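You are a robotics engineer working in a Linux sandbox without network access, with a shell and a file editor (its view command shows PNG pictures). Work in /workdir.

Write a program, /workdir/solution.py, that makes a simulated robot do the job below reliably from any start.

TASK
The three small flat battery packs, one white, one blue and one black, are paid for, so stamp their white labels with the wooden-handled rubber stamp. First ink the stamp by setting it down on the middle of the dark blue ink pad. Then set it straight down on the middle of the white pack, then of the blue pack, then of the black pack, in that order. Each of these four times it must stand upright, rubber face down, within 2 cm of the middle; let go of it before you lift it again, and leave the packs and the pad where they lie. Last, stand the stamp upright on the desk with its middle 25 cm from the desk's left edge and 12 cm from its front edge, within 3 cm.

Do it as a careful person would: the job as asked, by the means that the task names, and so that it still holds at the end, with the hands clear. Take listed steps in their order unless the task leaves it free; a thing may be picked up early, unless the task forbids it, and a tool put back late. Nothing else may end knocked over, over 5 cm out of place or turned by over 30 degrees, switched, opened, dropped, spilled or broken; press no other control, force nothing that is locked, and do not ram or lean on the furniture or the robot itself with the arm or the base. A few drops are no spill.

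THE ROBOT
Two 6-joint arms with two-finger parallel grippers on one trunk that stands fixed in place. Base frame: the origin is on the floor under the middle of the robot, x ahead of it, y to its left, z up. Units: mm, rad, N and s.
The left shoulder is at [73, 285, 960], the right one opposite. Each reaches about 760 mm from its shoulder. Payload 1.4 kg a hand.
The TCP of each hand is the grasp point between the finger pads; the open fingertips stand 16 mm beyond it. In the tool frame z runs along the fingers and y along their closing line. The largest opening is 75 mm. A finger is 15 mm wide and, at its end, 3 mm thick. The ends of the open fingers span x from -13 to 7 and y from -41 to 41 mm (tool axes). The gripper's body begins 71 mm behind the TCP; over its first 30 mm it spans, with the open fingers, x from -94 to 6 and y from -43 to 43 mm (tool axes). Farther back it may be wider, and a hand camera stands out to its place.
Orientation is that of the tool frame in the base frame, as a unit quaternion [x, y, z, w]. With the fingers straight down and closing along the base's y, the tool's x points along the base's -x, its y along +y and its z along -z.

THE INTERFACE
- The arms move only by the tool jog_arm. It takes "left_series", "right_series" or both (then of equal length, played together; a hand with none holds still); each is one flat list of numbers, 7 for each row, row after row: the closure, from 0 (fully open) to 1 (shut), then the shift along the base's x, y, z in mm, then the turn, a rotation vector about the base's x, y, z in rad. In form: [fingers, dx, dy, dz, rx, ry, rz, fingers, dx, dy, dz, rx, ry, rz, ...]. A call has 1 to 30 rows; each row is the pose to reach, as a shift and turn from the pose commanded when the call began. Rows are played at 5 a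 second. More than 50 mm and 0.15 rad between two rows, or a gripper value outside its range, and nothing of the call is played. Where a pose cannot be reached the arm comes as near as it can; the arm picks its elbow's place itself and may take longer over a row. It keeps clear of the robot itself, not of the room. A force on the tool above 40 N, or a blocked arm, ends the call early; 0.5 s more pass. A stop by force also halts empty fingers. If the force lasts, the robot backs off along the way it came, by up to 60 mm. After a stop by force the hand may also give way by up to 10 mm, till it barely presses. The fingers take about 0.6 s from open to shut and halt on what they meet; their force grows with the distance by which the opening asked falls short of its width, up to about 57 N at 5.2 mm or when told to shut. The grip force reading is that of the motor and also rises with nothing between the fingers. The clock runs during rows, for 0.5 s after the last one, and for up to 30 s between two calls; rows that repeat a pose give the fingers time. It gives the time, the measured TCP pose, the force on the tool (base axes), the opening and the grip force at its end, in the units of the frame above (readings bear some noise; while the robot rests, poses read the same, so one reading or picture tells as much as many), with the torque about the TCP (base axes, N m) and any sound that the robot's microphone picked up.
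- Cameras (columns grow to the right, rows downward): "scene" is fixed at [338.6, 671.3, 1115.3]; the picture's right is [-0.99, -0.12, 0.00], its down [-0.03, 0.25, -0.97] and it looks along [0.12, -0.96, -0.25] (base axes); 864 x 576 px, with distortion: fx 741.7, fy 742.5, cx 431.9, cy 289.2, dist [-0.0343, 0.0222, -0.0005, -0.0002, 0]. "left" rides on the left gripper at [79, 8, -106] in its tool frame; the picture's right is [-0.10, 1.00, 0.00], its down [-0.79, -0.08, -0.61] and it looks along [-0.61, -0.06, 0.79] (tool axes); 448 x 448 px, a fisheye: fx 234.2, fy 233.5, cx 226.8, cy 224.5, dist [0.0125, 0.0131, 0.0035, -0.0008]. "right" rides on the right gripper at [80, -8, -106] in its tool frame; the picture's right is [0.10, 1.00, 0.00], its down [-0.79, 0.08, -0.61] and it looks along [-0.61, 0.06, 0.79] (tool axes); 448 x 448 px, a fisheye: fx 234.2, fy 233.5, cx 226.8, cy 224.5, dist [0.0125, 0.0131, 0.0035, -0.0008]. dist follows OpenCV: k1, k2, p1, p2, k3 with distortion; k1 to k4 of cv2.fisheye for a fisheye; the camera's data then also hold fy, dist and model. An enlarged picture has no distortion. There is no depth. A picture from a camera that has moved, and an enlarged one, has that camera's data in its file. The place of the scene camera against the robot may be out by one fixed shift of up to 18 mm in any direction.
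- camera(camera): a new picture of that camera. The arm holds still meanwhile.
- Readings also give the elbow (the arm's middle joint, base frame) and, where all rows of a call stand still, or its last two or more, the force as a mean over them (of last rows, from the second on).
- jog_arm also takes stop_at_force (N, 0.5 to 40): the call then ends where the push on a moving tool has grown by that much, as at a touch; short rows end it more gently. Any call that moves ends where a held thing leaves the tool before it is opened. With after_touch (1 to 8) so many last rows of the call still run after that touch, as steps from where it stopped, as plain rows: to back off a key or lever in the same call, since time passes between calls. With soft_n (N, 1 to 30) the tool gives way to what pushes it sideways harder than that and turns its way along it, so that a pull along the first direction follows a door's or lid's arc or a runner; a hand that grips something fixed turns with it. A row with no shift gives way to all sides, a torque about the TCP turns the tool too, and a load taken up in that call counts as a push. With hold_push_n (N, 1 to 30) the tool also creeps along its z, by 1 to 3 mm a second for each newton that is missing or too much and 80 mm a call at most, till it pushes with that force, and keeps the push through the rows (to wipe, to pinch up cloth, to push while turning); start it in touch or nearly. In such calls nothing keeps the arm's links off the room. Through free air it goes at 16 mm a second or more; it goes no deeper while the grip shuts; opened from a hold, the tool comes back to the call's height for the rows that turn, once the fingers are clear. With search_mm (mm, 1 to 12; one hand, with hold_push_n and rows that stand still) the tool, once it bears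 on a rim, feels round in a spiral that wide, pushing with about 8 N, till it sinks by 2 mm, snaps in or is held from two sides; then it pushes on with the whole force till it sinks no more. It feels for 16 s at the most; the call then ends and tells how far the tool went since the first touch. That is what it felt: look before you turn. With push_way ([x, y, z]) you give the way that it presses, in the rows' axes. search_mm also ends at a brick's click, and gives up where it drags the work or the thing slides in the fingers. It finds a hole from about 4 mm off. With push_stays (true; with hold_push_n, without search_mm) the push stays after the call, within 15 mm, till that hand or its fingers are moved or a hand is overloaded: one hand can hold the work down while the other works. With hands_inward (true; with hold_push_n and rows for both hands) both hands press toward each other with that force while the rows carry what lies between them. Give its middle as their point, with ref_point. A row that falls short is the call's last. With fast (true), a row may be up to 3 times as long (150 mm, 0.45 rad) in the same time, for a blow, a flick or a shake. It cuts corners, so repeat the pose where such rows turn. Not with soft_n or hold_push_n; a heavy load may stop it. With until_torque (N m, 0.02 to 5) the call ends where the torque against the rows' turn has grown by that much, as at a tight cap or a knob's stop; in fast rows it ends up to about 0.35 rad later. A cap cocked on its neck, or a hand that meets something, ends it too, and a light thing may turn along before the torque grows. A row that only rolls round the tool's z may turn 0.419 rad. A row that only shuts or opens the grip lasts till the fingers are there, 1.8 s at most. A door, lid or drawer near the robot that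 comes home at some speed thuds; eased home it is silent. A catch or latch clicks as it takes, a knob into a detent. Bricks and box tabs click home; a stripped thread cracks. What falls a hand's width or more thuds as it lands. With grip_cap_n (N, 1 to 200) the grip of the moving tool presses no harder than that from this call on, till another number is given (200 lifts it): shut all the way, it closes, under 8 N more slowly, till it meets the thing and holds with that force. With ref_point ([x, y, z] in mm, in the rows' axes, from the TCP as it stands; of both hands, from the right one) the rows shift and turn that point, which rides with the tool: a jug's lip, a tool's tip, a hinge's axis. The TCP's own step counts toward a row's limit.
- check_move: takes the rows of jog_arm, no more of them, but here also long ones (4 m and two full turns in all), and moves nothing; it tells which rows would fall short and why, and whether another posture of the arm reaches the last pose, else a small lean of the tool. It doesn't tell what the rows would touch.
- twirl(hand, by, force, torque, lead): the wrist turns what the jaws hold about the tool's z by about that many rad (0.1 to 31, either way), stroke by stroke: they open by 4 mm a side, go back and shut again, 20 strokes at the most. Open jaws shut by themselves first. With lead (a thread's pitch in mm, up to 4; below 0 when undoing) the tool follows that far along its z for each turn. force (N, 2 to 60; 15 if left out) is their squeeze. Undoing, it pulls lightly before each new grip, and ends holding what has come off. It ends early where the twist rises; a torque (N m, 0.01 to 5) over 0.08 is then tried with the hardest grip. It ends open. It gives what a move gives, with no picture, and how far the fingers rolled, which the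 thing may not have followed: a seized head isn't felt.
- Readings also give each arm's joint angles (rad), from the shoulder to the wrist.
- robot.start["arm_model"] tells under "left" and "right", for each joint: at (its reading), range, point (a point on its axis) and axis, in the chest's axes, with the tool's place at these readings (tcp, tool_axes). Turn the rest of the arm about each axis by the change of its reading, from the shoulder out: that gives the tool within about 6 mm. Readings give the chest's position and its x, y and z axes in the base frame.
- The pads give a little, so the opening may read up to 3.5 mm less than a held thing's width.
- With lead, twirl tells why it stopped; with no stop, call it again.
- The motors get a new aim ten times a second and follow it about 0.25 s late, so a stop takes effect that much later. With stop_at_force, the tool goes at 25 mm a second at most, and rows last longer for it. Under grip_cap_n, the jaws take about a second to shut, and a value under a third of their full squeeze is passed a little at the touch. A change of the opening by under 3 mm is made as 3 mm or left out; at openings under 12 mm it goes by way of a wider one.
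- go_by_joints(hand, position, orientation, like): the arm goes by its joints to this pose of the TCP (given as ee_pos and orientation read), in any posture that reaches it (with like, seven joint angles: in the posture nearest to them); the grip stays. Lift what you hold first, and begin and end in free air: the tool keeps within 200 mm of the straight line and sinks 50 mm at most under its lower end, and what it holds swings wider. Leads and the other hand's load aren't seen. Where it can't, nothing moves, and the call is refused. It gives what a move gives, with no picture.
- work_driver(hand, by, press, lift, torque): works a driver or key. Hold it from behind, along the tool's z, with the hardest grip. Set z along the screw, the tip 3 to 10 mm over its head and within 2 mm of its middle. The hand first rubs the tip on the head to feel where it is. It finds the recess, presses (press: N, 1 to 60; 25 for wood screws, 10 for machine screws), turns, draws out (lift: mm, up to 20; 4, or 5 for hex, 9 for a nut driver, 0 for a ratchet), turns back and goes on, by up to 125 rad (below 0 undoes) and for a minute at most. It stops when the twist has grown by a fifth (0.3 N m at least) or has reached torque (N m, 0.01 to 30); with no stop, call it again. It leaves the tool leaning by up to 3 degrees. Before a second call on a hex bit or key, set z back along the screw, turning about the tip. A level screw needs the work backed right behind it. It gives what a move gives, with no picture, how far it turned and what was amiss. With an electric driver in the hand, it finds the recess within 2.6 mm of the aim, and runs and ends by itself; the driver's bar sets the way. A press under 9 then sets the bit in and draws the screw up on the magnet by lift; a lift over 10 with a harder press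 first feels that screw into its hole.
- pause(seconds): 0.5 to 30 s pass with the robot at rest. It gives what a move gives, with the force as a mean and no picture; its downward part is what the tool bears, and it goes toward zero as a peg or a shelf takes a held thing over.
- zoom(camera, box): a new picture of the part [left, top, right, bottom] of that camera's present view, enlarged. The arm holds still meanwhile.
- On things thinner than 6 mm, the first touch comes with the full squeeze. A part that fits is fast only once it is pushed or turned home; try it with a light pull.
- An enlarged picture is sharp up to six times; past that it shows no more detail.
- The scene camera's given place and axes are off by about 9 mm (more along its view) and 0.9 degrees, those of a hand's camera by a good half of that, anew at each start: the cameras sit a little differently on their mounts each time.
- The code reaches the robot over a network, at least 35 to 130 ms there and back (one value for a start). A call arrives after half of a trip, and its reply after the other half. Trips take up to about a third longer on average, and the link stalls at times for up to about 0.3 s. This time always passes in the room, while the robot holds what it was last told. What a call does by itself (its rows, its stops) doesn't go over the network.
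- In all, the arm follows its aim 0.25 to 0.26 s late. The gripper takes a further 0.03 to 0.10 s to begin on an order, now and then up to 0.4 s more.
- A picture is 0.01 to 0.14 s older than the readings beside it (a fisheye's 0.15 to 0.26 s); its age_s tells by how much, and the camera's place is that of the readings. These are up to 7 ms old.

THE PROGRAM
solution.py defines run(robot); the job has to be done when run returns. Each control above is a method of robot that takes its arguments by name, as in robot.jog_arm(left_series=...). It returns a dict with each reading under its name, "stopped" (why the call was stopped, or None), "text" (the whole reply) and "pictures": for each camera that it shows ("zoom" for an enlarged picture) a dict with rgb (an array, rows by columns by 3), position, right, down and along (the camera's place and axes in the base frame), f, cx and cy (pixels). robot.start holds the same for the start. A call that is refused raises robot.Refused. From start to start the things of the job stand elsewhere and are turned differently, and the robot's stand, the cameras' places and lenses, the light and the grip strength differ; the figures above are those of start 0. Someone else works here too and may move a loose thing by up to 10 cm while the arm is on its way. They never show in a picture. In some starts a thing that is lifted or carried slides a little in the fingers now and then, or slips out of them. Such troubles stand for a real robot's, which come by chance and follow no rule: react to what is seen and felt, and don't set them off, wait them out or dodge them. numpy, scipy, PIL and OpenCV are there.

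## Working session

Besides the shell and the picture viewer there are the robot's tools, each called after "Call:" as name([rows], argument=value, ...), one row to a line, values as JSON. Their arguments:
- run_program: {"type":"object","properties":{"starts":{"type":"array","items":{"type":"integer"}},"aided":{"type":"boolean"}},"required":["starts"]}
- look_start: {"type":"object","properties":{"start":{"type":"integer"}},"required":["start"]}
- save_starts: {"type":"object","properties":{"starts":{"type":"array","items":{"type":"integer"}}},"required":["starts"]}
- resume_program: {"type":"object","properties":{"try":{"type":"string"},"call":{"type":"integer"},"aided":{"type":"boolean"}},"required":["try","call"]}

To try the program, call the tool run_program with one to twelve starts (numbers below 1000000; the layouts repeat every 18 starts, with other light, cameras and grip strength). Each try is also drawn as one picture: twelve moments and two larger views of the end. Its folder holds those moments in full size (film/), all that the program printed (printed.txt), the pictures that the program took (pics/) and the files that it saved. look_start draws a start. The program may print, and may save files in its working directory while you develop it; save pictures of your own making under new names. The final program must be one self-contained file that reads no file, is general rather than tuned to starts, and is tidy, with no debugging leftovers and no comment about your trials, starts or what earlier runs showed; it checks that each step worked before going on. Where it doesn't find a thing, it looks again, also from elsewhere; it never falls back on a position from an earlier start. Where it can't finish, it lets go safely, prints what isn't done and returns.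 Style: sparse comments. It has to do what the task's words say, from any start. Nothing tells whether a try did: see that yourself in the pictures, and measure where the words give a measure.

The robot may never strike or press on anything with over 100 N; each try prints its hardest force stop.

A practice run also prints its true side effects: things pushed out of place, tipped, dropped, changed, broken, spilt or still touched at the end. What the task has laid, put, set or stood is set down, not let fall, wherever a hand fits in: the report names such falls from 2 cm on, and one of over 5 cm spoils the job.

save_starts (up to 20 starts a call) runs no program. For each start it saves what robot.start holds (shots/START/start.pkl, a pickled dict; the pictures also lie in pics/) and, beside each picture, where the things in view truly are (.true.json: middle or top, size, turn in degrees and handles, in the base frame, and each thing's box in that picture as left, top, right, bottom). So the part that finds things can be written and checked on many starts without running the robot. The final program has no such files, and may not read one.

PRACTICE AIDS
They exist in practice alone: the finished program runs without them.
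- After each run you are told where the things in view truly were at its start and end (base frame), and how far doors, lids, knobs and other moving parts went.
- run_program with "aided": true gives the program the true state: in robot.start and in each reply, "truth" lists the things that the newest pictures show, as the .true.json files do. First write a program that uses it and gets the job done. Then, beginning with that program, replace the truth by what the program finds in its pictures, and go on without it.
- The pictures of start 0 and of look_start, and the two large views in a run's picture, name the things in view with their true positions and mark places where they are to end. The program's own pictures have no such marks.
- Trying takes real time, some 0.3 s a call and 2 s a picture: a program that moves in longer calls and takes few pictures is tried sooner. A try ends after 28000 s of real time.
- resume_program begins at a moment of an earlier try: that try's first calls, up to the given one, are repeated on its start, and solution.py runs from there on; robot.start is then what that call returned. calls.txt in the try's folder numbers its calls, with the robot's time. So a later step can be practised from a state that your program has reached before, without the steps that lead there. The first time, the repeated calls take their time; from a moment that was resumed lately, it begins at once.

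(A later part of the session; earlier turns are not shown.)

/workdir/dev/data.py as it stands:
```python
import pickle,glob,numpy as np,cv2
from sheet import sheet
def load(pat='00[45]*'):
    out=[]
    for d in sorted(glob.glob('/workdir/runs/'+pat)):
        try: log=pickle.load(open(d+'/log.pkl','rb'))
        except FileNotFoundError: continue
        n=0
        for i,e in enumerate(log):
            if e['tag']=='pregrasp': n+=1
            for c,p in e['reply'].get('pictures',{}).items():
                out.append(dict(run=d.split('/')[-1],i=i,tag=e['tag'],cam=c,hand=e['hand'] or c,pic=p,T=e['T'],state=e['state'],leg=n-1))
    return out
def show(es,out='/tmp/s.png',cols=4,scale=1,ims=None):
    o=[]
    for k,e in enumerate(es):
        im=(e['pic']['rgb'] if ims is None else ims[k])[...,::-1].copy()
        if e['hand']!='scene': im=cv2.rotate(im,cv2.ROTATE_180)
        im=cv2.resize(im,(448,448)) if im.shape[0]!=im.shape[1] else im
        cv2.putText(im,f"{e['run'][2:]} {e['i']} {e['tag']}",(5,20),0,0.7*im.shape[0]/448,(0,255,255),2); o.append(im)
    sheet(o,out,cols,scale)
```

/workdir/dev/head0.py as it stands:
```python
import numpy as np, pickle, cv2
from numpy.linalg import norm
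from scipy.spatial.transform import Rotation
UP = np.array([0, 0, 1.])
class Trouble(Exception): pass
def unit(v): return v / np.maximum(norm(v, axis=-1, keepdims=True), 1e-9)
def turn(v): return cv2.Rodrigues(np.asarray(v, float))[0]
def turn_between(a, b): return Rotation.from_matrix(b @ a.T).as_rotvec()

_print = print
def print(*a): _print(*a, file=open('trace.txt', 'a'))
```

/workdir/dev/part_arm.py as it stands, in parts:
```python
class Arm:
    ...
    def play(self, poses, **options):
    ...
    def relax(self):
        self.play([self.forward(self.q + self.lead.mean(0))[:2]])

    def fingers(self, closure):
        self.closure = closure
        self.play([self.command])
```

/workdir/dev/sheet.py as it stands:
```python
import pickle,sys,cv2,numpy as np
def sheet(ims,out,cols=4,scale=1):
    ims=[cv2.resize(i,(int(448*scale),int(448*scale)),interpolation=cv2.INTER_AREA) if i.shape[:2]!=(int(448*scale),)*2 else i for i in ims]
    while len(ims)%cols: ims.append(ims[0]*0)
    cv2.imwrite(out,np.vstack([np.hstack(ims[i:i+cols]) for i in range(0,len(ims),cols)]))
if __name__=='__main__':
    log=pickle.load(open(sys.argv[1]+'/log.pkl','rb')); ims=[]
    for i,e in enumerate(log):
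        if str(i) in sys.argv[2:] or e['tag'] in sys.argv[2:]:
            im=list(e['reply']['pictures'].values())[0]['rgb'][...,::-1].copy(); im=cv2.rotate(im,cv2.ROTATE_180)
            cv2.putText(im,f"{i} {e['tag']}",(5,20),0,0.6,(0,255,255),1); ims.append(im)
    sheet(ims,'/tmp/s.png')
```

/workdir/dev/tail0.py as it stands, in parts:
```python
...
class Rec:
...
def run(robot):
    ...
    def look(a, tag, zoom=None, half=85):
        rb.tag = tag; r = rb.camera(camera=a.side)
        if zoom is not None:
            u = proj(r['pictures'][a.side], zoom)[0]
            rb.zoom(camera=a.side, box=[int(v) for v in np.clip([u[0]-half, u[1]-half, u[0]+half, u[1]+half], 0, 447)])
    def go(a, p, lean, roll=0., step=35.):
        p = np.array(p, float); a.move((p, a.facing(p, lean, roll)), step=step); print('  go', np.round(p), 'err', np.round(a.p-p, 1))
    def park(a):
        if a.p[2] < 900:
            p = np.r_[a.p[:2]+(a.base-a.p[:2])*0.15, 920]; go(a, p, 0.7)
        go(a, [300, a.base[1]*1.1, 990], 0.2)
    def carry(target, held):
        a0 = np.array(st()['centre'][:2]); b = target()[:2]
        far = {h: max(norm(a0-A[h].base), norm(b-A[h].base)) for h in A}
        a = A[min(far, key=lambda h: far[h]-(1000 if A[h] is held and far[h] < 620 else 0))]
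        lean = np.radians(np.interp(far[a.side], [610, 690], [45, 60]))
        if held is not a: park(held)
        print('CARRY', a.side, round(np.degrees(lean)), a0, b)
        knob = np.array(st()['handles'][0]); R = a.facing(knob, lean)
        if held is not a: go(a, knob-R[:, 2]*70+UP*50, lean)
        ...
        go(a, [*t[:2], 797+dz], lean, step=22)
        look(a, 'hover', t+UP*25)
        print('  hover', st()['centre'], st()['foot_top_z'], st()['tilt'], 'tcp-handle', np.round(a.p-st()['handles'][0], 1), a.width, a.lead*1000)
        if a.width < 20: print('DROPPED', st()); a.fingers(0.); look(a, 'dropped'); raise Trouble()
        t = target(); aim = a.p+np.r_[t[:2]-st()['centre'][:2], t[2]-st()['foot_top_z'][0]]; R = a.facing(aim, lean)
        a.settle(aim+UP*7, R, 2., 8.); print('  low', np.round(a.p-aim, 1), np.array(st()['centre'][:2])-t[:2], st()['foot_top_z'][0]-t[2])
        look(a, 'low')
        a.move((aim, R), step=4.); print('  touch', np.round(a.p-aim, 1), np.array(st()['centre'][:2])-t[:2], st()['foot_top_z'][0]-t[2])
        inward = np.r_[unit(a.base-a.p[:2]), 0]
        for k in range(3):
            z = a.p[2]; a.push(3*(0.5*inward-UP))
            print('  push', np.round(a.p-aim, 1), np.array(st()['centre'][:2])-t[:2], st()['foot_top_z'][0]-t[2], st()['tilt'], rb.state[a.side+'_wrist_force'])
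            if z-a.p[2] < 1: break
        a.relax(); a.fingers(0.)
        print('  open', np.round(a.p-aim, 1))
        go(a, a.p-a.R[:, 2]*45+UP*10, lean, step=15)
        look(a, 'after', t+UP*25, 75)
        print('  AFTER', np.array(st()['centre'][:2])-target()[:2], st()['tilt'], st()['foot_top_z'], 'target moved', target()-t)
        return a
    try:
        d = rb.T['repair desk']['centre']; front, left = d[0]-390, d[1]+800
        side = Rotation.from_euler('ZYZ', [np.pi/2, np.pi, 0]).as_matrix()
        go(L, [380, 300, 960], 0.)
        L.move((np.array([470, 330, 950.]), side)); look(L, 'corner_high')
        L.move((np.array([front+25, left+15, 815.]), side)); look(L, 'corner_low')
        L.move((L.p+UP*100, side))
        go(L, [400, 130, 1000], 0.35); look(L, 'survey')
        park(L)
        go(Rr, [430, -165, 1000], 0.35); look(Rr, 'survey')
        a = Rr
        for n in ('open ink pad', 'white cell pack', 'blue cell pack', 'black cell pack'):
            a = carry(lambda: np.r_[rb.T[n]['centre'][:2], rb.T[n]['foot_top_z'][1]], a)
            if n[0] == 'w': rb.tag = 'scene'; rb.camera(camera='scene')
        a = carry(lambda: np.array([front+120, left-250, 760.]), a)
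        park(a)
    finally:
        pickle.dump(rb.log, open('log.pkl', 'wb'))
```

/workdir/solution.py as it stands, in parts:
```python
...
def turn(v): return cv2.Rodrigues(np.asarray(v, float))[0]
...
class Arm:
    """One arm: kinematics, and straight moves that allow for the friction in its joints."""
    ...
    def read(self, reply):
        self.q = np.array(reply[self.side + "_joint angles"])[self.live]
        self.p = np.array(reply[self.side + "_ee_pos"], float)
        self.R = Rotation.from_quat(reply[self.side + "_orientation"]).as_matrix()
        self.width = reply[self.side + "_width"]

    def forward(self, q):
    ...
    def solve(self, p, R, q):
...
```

View /tmp/s.png

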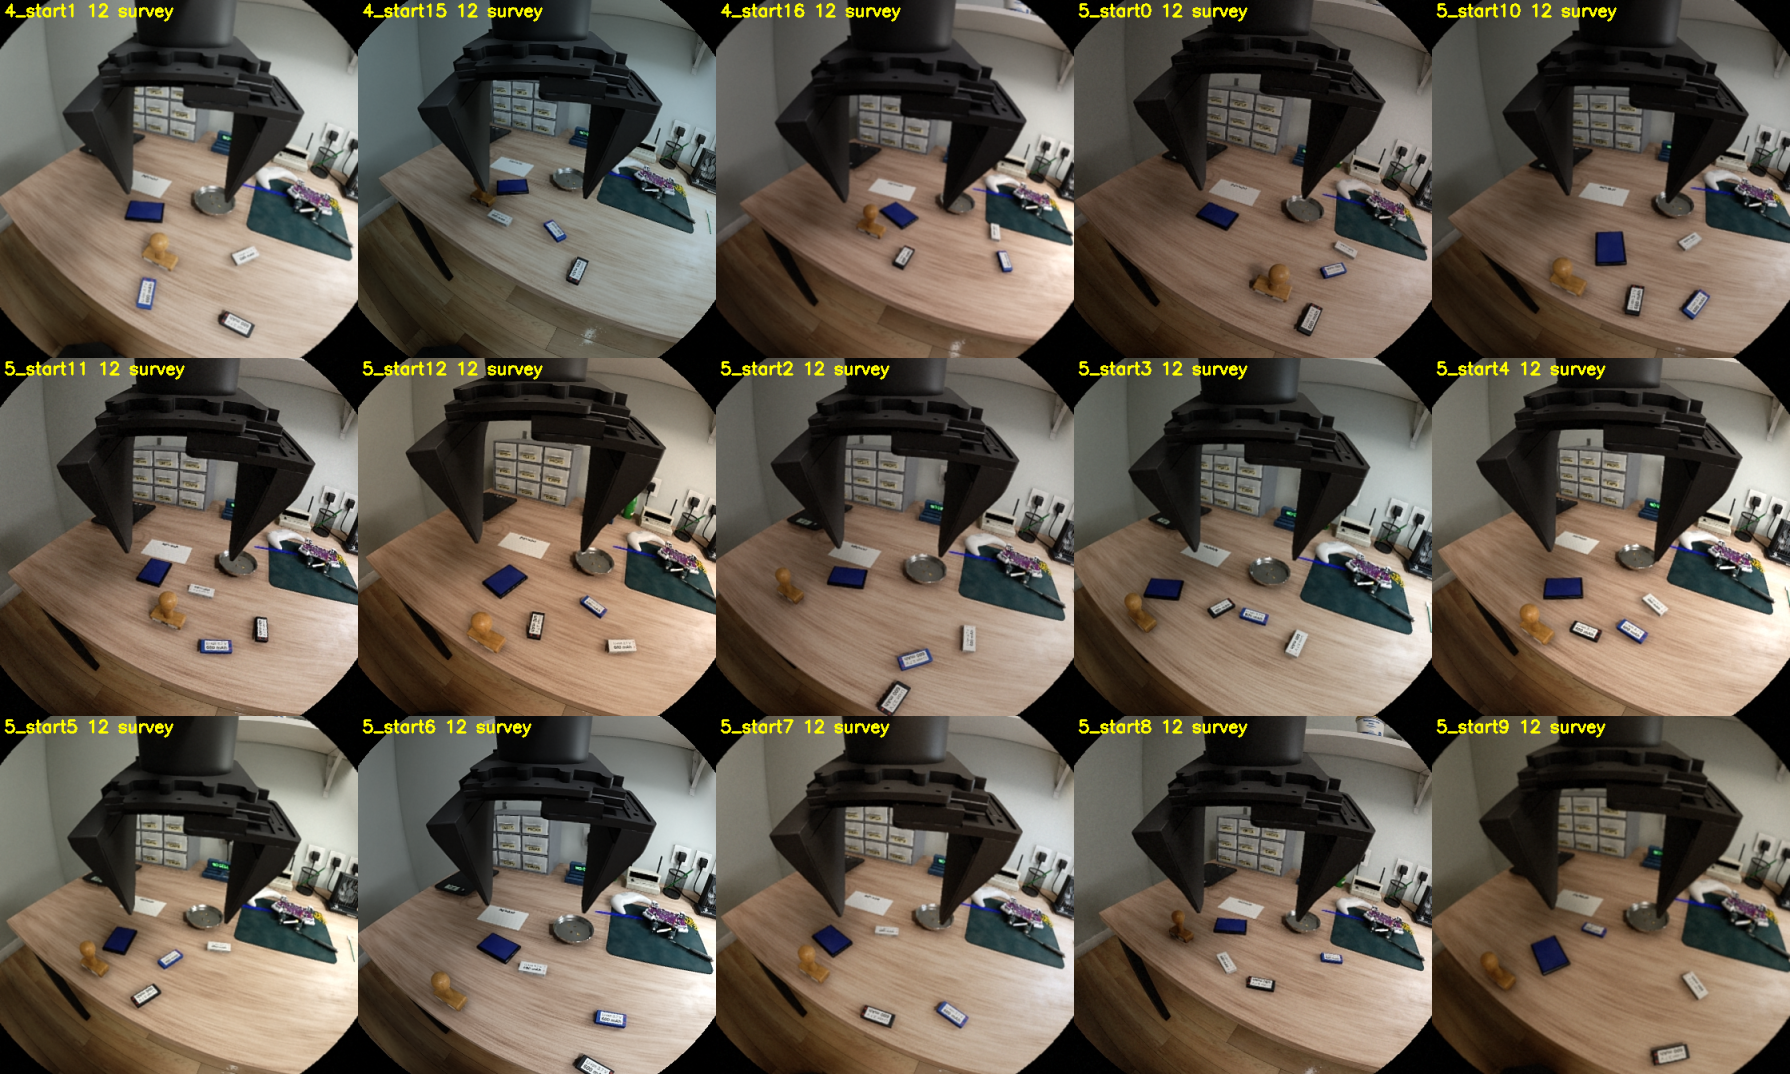

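View /tmp/s2.png

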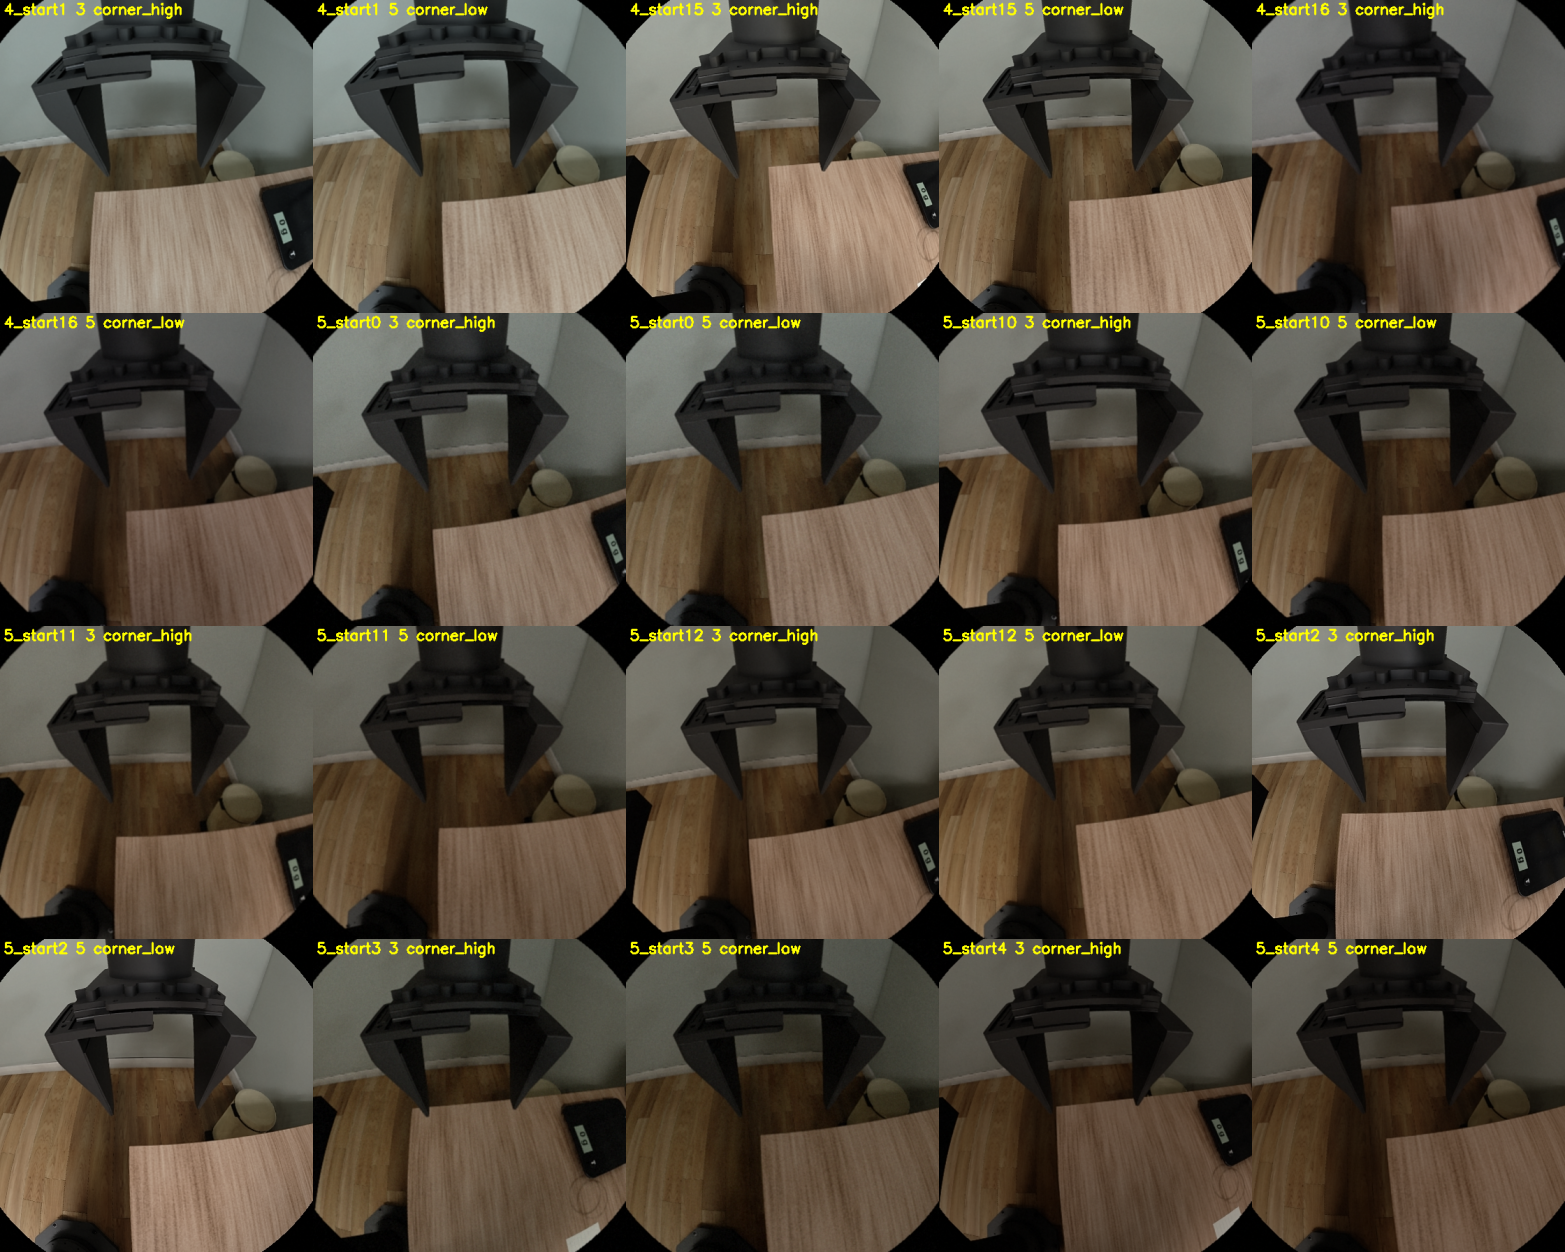

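```bash
cd /workdir/dev; cat > t4.py <<'EOF'
from data import *
D=load()
es=[e for e in D if e['tag']=='hover_zoom' and e['leg']==1]
es=[es[i] for i in (0,2,6,8,11,14)]+[e for e in D if e['tag']=='hover_zoom' and e['leg']==3][3:5]
rows=[];E=[]
for kind in range(4):
  for e in es:
    I=cv2.GaussianBlur(e['pic']['rgb'].astype(np.float32),(0,0),1)+6
    a=np.log(I[...,0]/I[...,1]); b=np.log(I[...,1]/I[...,2]); l=np.log(I.mean(2))
    a0,b0,l0=[np.median(x) for x in (a,b,l)]
    if kind==0: print(e['run'],round(a0,2),round(b0,2),round(l0,2))
    m=[None,(a-a0)/0.3,(b-b0)/0.6,((a-a0)+(b-b0))/0.5][kind]
    rows.append(e['pic']['rgb'] if kind==0 else cv2.applyColorMap(np.clip(128+128*m,0,255).astype(np.uint8),cv2.COLORMAP_TURBO)[...,::-1]); E.append(e)
show(E,cols=8,scale=.55,ims=rows)
EOF
python3 t4.py
```

```text
004_start1 0.1 0.11 5.21
004_start16 0.18 0.14 4.71
005_start12 0.21 0.21 4.99
005_start3 0.13 0.15 4.86
005_start6 0.14 0.12 4.9
005_start9 0.21 0.24 4.89
005_start0 0.19 0.16 4.72
005_start10 0.2 0.17 4.62
```

View /tmp/s.png

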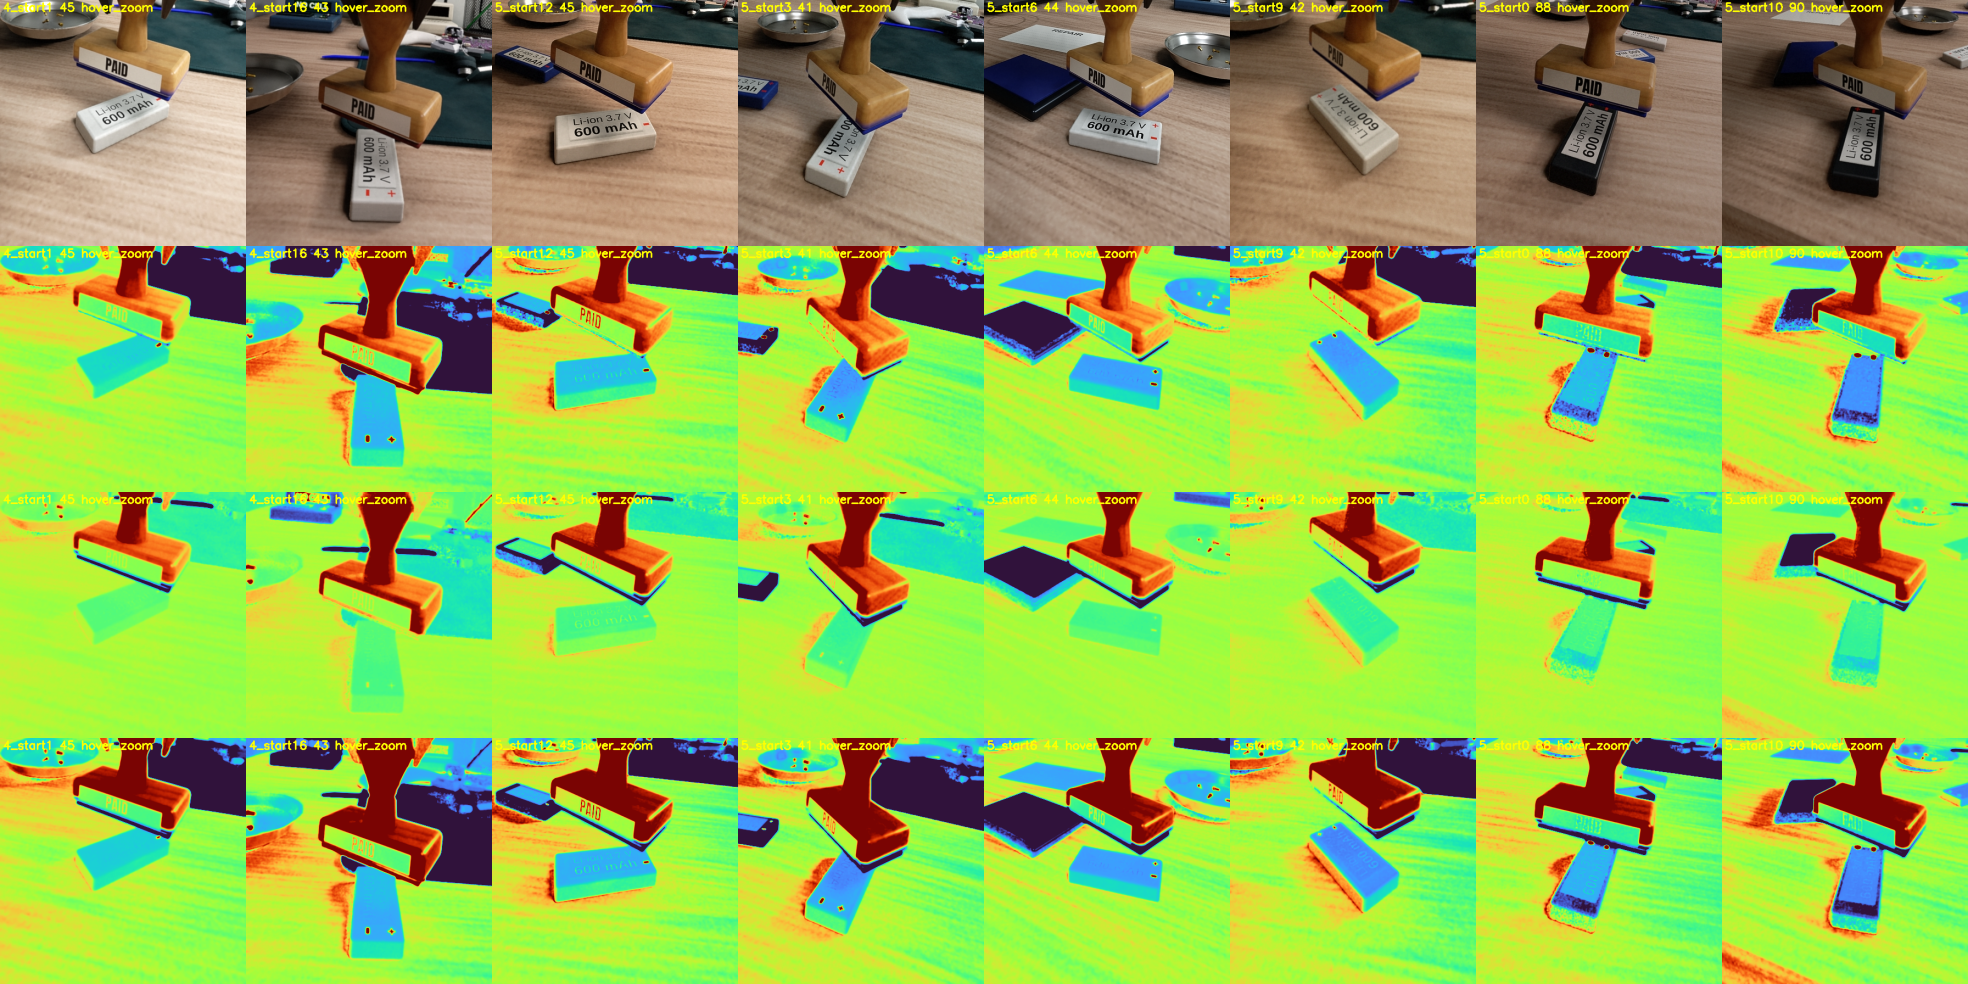

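```bash
cd /workdir/dev; grep -m1 -A16 CARRY ../runs/004_start16/printed.txt | cut -c1-150; python3 -c "
from data import *
D=load()
es=[e for e in D if e['run']=='004_start16' and e['tag'] in('hover_zoom','after_zoom')][:6]+[e for e in D if e['run']=='005_start0' and e['tag'] in('hover_zoom','after_zoom')][:6]
show(es,cols=6,scale=.7)
es=[e for e in D if e['leg']==1 and e['tag']=='hover_zoom']
show(es,'/tmp/s2.png',cols=8,scale=.5)
"
```

```text
CARRY right 50 [579. -50.] [657. -84.]
  go [548. -65. 860.] err [ 0.6 -0.3  0.4]
  at [-0.1  0.3 -0.8]
  go [581. -48. 856.] err [-2.   0.5 -2.9]
  lifted tcp-handle [3.2 0.  1.6] 29.9
  go [657. -84. 858.] err [-2.2 -0.6 -1.2]
  hover [650.0, -81.0, 834.0] [795.0, 874.0] 1 tcp-handle [ 4.8 -3.6  1.3] 29.9 [[  3.82133082  13.62210985   5.77182825   5.71736221   2.
    2.        ]
 [ -4.03650068 -16.88305033 -15.78046555  -5.5964509   -4.06484785
   -5.62761313]]
  low [0.2 0.5 6.2] [1. 0.] 6.0
  touch [-0.6 -0.1 -0.4] [ 0. -1.] 0.0
  push [-0.1  0.  -0.5] [ 1. -1.] 0.0 0 [0.9, 1.9, 2.7]
  open [0.  1.  0.4]
  go [629. -98. 873.] err [-0.4 -0.2  0.4]
  AFTER [1. 0.] 0 [771.0, 849.0] target moved [0. 0. 0.]
CARRY right 50 [658. -84.] [ 697. -330.]
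```

View /tmp/s.png

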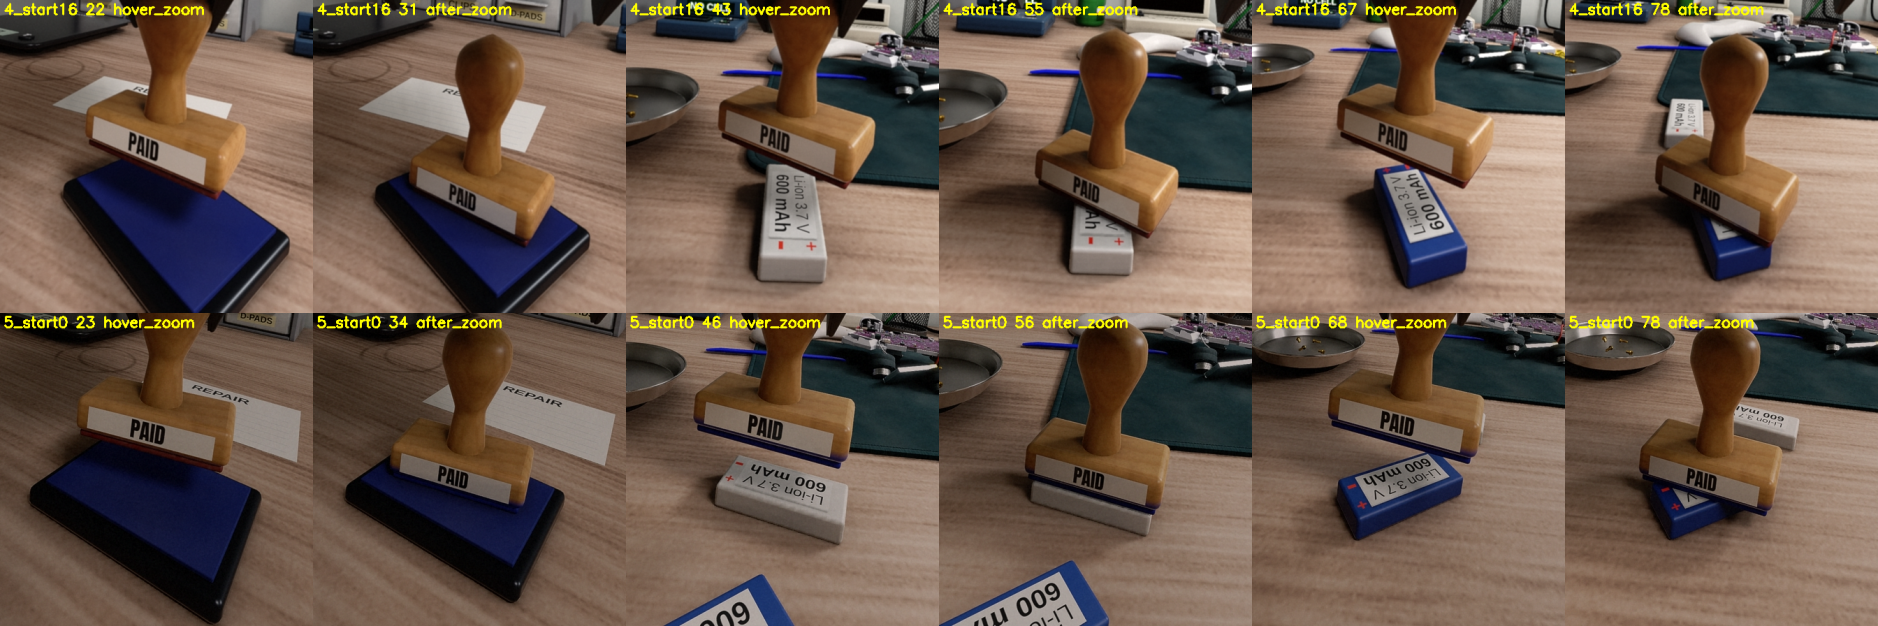

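View /tmp/s2.png

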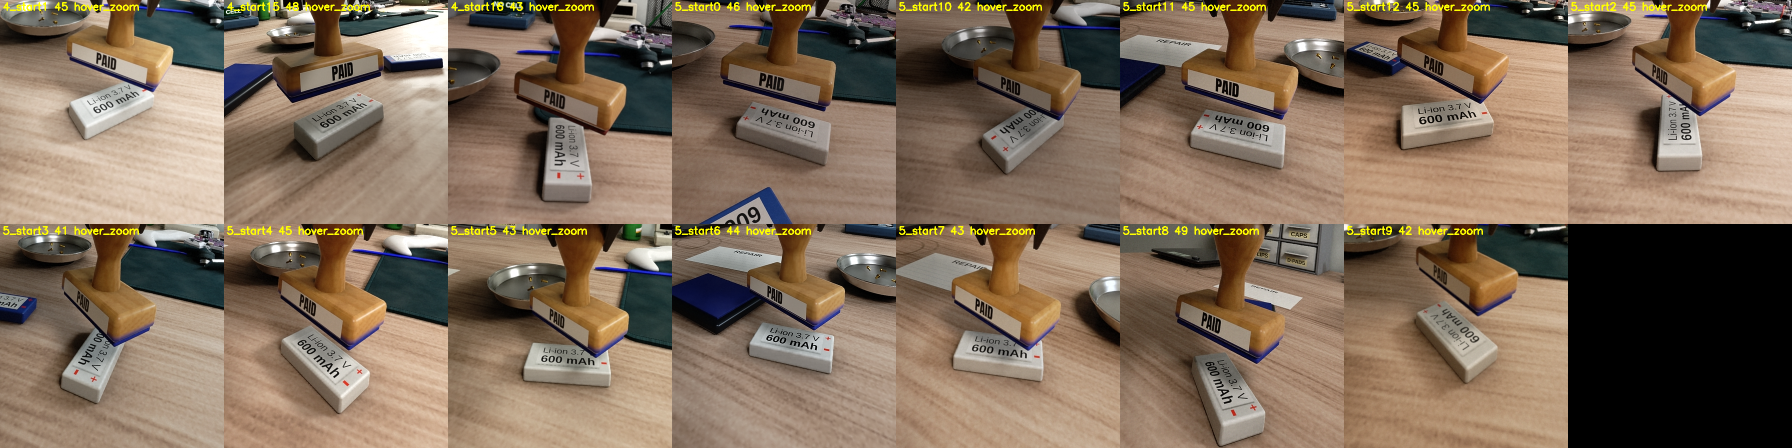

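```bash
cd /workdir/dev; cat > t5.py <<'EOF'
import sys; sys.path.insert(0,'/workdir')
from solution import *
from builtins import print
import types,glob
np.set_printoptions(suppress=True,precision=2,linewidth=150)
for d in sorted(glob.glob('../runs/00[45]*'))[:8]:
    log=pickle.load(open(d+'/log.pkl','rb')); a=Arm(types.SimpleNamespace(start=log[0]['reply']),'right'); p,R=a.command
    X=[];Y=[]
    for e in log:
        if 'right_series' in e['kw']:
            row=np.array(e['kw']['right_series'][-7:]); p=p+row[1:4]; R=turn(row[4:])@R
            r=e['reply']; a.read(r); qc,_=a.solve(p,R,a.q); J=a.forward(a.q)[2]
            tau=J[:3].T@np.array(r['right_wrist_force'])/1000+J[3:].T/200@np.array(r['right_moment'])
            X.append(qc-a.q);Y.append(tau)
    X=np.array(X);Y=np.array(Y)
    print(d,[tuple(np.round([*np.polyfit(X[:,j],Y[:,j],1),np.corrcoef(X[:,j],Y[:,j])[0,1]],2).tolist()) for j in range(6)])
EOF
python3 t5.py; for d in ../runs/005*; do echo $d $(grep -m1 -A16 CARRY $d/trace.txt | grep -E "touch|push" | tr -s ' ' | cut -c1-80| tr '\n' '|'); done
```

```text
../runs/004_start1 [(-38.73, -0.03, -0.41), (-30.94, -0.02, -0.5), (-73.28, 0.12, -0.58), (-8.02, -0.02, -0.1), (0.43, 0.01, 0.01), (-4.34, -0.01, -0.3)]
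../runs/004_start15 [(-52.2, 0.0, -0.48), (-31.55, -0.01, -0.57), (-85.93, -0.1, -0.69), (-21.2, -0.13, -0.28), (0.21, 0.0, 0.01), (-4.86, 0.0, -0.38)]
../runs/004_start16 [(-63.06, 0.04, -0.46), (-37.28, 0.07, -0.55), (-103.65, -0.23, -0.75), (0.82, 0.08, 0.01), (4.51, -0.02, 0.12), (-5.71, 0.0, -0.41)]
../runs/005_start0 [(-56.57, -0.04, -0.42), (-37.0, -0.03, -0.51), (-90.84, 0.0, -0.79), (3.39, 0.08, 0.05), (0.42, 0.05, 0.01), (-7.25, -0.02, -0.55)]
../runs/005_start10 [(-20.16, 0.05, -0.19), (-28.09, 0.08, -0.45), (-100.66, -0.43, -0.78), (-13.56, 0.05, -0.18), (-10.57, -0.02, -0.34), (-0.96, 0.01, -0.07)]
../runs/005_start11 [(-18.12, 0.0, -0.15), (-33.38, 0.04, -0.52), (-102.88, -0.0, -0.79), (21.27, 0.16, 0.25), (-3.21, -0.0, -0.1), (-5.13, -0.0, -0.35)]
../runs/005_start12 [(-12.33, -0.04, -0.1), (-27.68, 0.0, -0.45), (-86.62, 0.15, -0.71), (-0.67, 0.05, -0.01), (-8.22, 0.01, -0.17), (-0.04, 0.0, -0.0)]
../runs/005_start2 [(-32.5, 0.01, -0.26), (-34.13, 0.08, -0.51), (-69.79, 0.04, -0.68), (-0.82, 0.08, -0.01), (2.91, -0.02, 0.07), (-3.32, -0.0, -0.19)]
../runs/005_start0 touch [-0.5 0. 0.3] [0. 0.] 1.0| push [ 0.5 0.2 -0.8] [1. 1.] 0.0 0 [1.2, 0.8, 1.9]| push [ 2.3 1.1 -0.6] [3. 2.] 0.0 1 [3.2, 2.3, 2.6]|
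../runs/005_start10 touch [-0.6 -0.2 -0.8] [0. 0.] 0.0| push [ 0.4 0.4 -1. ] [1. 1.] 0.0 1 [-0.3, 1.3, 1.9]|
../runs/005_start11 touch [0.1 0.3 1.9] [-1. 1.] 3.0| push [ 0. 0. -0.4] [-1. 1.] 0.0 0 [5.6, 2.8, 1.7]| push [ 1. 1.6 -0.7] [1. 2.] 0.0 0 [3.6, 1.2, 2.0]|
../runs/005_start12 touch [-1. -0.1 -1. ] [ 0. -1.] 0.0| push [ 0.2 0.7 -1.2] [1. 0.] 0.0 0 [1.2, 0.7, 2.6]|
../runs/005_start2 touch [-0.9 -0.8 -1. ] [-1. -1.] 0.0| push [ 0.1 -0.1 -1. ] [ 0. -1.] 0.0 0 [-0.5, -0.2, 2.8]|
../runs/005_start3 touch [ 0.3 -0.2 0. ] [1. 0.] 1.0| push [ 0.9 0.4 -0.6] [1. 1.] 0.0 1 [1.2, 1.4, 1.7]|
../runs/005_start4 touch [-0.3 -0.9 -0.1] [ 0. -2.] 0.0| push [ 1.1 -0.3 -0.1] [ 1. -1.] 0.0 1 [0.6, 1.1, 1.6]|
../runs/005_start5 touch [-0.1 -1. 0.2] [ 1. -1.] 0.0| push [ 1.1 0.1 -0.2] [2. 0.] 0.0 0 [0.9, 0.6, 1.9]|
../runs/005_start6 touch [-0.9 -0.1 0. ] [ 0. -1.] 0.0| push [0.3 0.5 0.2] [1. 0.] 0.0 1 [1.0, 1.7, 2.3]|
../runs/005_start7 touch [-0.3 1. -0.3] [ 2. -1.] 0.0| push [ 1.3 1.6 -0.5] [3. 0.] 0.0 0 [0.3, 0.8, 2.1]|
../runs/005_start8 touch [-1.1 -0.8 -1. ] [-1. -1.] 0.0| push [ 0.1 -1.5 -1.4] [ 1. -2.] 0.0 0 [2.9, -1.3, 1.9]|
../runs/005_start9 touch [-1.1 -1. 0. ] [ 0. -3.] 0.0| push [-0.7 -0.9 -0.1] [ 1. -2.] 0.0 0 [-0.2, 0.0, 2.6]|
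```

```bash
cd /workdir/dev; python3 - <<'EOF'
s=open('tail0.py').read()
a=s.index("        inward = np.r_"); b=s.index("        a.relax(); a.fingers(0.)")
s=s[:a]+'''        K = np.array([80, 80, 80, K4, 10, 10.]); q0 = a.q.copy(); J = a.forward(q0)[2]; qc = a.solve(*a.command, q0)[0]
        for F in (2, 4, 6, 9):
            P = a.forward(qc-J[2]/1000*F/K)[:2]; a.play([P]*3)
            print('  press', F, np.round(a.p-aim, 1), np.round((a.q-q0)*1000), np.array(st()['centre'][:2])-t[:2], st()['foot_top_z'][0]-t[2], st()['tilt'], rb.state[a.side+'_wrist_force'], rb.state[a.side+'_moment'])
'''+s[b:]
s=s.replace("def carry(target, held):","def carry(target, held, K4=40):").replace("rb.T[n]['foot_top_z'][1]], a)","rb.T[n]['foot_top_z'][1]], a, {'open': 40, 'whit': 20, 'blue': 40, 'blac': 10}[n[:4]])")
a=s.index("        side = Rot"); b=s.index("        park(L)")
s=s[:a]+s[b:]
s=s.replace("        park(a)\n    finally","""        park(a); go(Rr, [430, -165, 900], 0.5)
        for n in ('white cell pack', 'blue cell pack', 'black cell pack'): look(Rr, 'end', np.array(rb.T[n]['centre']), 35)
    finally""")
open('tail1.py','w').write(s)
EOF
cat head0.py part_arm.py tail1.py > ../solution.py
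```

```text
(no output)
```

Call:
run_program(starts=[13], aided=true)

```text
start 13: the program crashed; ended at 22 s after 21 calls; force stops 0; side effects: stamp is still touched; picture: runs/006_start13/film.png
truly, at the start (base frame, mm): rubber stamp middle [586.0, -106.0, 799.0], turned -90.0 degrees; open ink pad middle [622.0, -30.0, 765.0], turned 1.0 degrees; white cell pack middle [552.0, -281.0, 765.0], turned -11.0 degrees; blue cell pack middle [505.0, -183.0, 765.0], turned -29.0 degrees; black cell pack middle [517.0, -100.0, 765.0], turned -92.0 degrees; repair desk middle [790.0, -450.0, 380.0], turned -90.0 degrees; repair card middle [710.0, -20.0, 760.0], turned -86.0 degrees
truly, at the end (base frame, mm): rubber stamp middle [624.0, -29.0, 810.0], turned -84.0 degrees; open ink pad middle [622.0, -30.0, 765.0], turned 1.0 degrees; white cell pack middle [552.0, -281.0, 765.0], turned -11.0 degrees; blue cell pack middle [505.0, -183.0, 765.0], turned -29.0 degrees; black cell pack middle [517.0, -100.0, 765.0], turned -92.0 degrees; repair desk middle [790.0, -450.0, 380.0], turned -90.0 degrees; repair card middle [710.0, -20.0, 760.0], turned -86.0 degrees; brass screw middle [726.0, -201.0, 775.0], turned -106.0 degrees; brass screw middle [704.0, -212.0, 775.0], turned -156.0 degrees; screw dish middle [715.0, -215.0, 772.0], turned -90.0 degrees; brass screw middle [728.0, -218.0, 775.0], turned -36.0 degrees; brass screw middle [703.0, -230.0, 775.0], turned 94.0 degrees; parts scale tare button middle [754.0, 165.0, 779.0], slid to -0.0 (shut 0.0, open 2.0); parts scale middle [840.0, 220.0, 769.0], turned -90.0 degrees; blue pry tool middle [841.0, -330.0, 764.0], turned -83.0 degrees; cell charger middle [1025.0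, -180.0, 789.0], turned -90.0 degrees
truly, parts that move: parts scale tare button slides from 0 (shut) to 2 (open) mm: -0 at the start, -0 to -0 on the way, -0 at the end
Traceback (most recent call last):
  File "solution.py", line 197, in run
    a = carry(lambda: np.r_[rb.T[n]['centre'][:2], rb.T[n]['foot_top_z'][1]], a, {'open': 40, 'whit': 20, 'blue': 40, 'blac': 10}[n[:4]])
  File "solution.py", line 183, in carry
    P = a.forward(qc-J[2]/1000*F/K)[:2]; a.play([P]*3)
                                         ~~~~~~^^^^^^^
  File "solution.py", line 70, in play
    reply = self.robot.jog_arm(**{self.side + "_series": rows.ravel().tolist()}, **options)
  File "solution.py", line 138, in <lambda>
    return lambda **kw: s.note(name, kw, getattr(s.robot, name)(**kw))
                                         ~~~~~~~~~~~~~~~~~~~~~~^^^^^^
Refused: row 1 steps farther than a row can; nothing moved
```

```bash
cd /workdir; tail -8 runs/006_start13/trace.txt; tail -4 runs/006_start13/calls.txt; python3 -c "
import pickle
log=pickle.load(open('runs/006_start13/log.pkl','rb'))
for e in log[-4:]: print(e['kw'], e['reply']['text'][-200:])"
```

```text
    2.        ]
 [ -2.88214422 -17.04995945  -8.3284471   -9.32989727  -1.26607673
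   -1.22863713]]
  low [ 0.6 -0.5  8. ] [1. 0.] 8.0
  touch [-0.9 -0.8 -0.5] [-1. -1.] 0.0
  press 2 [ 0.  -0.2 -1.3] [  2.   2.   4. -12.   0.   0.] [1. 0.] 0.0 0 [0.8, -0.7, 4.2] [0.01, 0.1, -0.05]
  press 4 [ 0.8  0.5 -2.2] [  2.   4.   9. -24.   2.  -2.] [2. 1.] 0.0 0 [0.5, 0.9, 4.4] [-0.04, 0.21, 0.0]
  press 6 [ 0.7  0.4 -3.2] [  2.   4.   9. -26.   2.   0.] [2. 1.] 0.0 0 [-2.8, -1.5, 6.7] [-0.03, 0.18, 0.01]
17 18.7 s jog_arm
18 19.9 s jog_arm
19 21.1 s jog_arm
20 22.3 s jog_arm
{'right_series': [1.0, -3.2665192448359903, -2.082031484005313, -6.28018000920963, -0.0071478139900539115, 0.01419995762422481, -0.0007346919041452763, 1.0, -3.8394118054084174, -2.259997797671815, -11.590102779420931, -0.008592018992821953, 0.015881586226129386, -0.0009194324055120176, 1.0, -3.942571971948155, -2.2358289285970727, -13.74729515342733, -0.008444665445679393, 0.014733774773221877, -0.001049049327412031, 1.0, -3.942571971948155, -2.2358289285970727, -13.74729515342733, -0.008444665445679393, 0.014733774773221877, -0.001049049327412031]} 
right_elbow: [275.1, -194.1, 1106.0]
right joints allow a turn about the tool's z of: [2.094, -2.094]
chest position: [0.0, 0.2, 960.1]
chest axes: [[1.0, 0.0, 0.0], [0.0, 1.0, 0.0], [0.0, 0.0, 1.0]]
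{'right_series': [1.0, -5.591720947050021, -2.801545989903957, -13.945366447117294, -0.014444460817468923, 0.028826421972250646, -1.9340344557961804e-05, 1.0, -5.591720947050021, -2.801545989903957, -13.945366447117294, -0.014444460817468923, 0.028826421972250646, -1.9340344557961804e-05, 1.0, -5.591720947050021, -2.801545989903957, -13.945366447117294, -0.014444460817468923, 0.028826421972250646, -1.9340344557961804e-05]} 
right_elbow: [275.0, -192.9, 1106.0]
right joints allow a turn about the tool's z of: [2.094, -2.094]
chest position: [0.0, 0.2, 960.1]
chest axes: [[1.0, 0.0, 0.0], [0.0, 1.0, 0.0], [0.0, 0.0, 1.0]]
{'right_series': [1.0, -5.899837039091267, -2.9554134484992005, -13.717281263984205, -0.014445374390826642, 0.02882691059040227, -1.792340867978198e-05, 1.0, -5.899837039091267, -2.9554134484992005, -13.717281263984205, -0.014445374390826642, 0.02882691059040227, -1.792340867978198e-05, 1.0, -5.899837039091267, -2.9554134484992005, -13.717281263984205, -0.014445374390826642, 0.02882691059040227, -1.792340867978198e-05]} lbow: [275.0, -193.0, 1104.9]
right joints allow a turn about the tool's z of: [2.094, -2.094]
chest position: [-0.1, 0.2, 960.1]
chest axes: [[1.0, 0.0, 0.0001], [0.0, 1.0, 0.0], [-0.0001, 0.0, 1.0]]
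{'right_series': [1.0, -6.201245437172702, -3.1059316184549743, -13.480190293271676, -0.014445871013896074, 0.02882666349335351, -1.6480342820013064e-05, 1.0, -6.201245437172702, -3.1059316184549743, -13.480190293271676, -0.014445871013896074, 0.02882666349335351, -1.6480342820013064e-05, 1.0, -6.201245437172702, -3.1059316184549743, -13.480190293271676, -0.014445871013896074, 0.02882666349335351, -1.6480342820013064e-05]} lbow: [275.0, -193.0, 1104.9]
right joints allow a turn about the tool's z of: [2.094, -2.094]
chest position: [-0.1, 0.2, 960.1]
chest axes: [[1.0, 0.0, 0.0001], [0.0, 1.0, 0.0], [-0.0001, 0.0, 1.0]]
```

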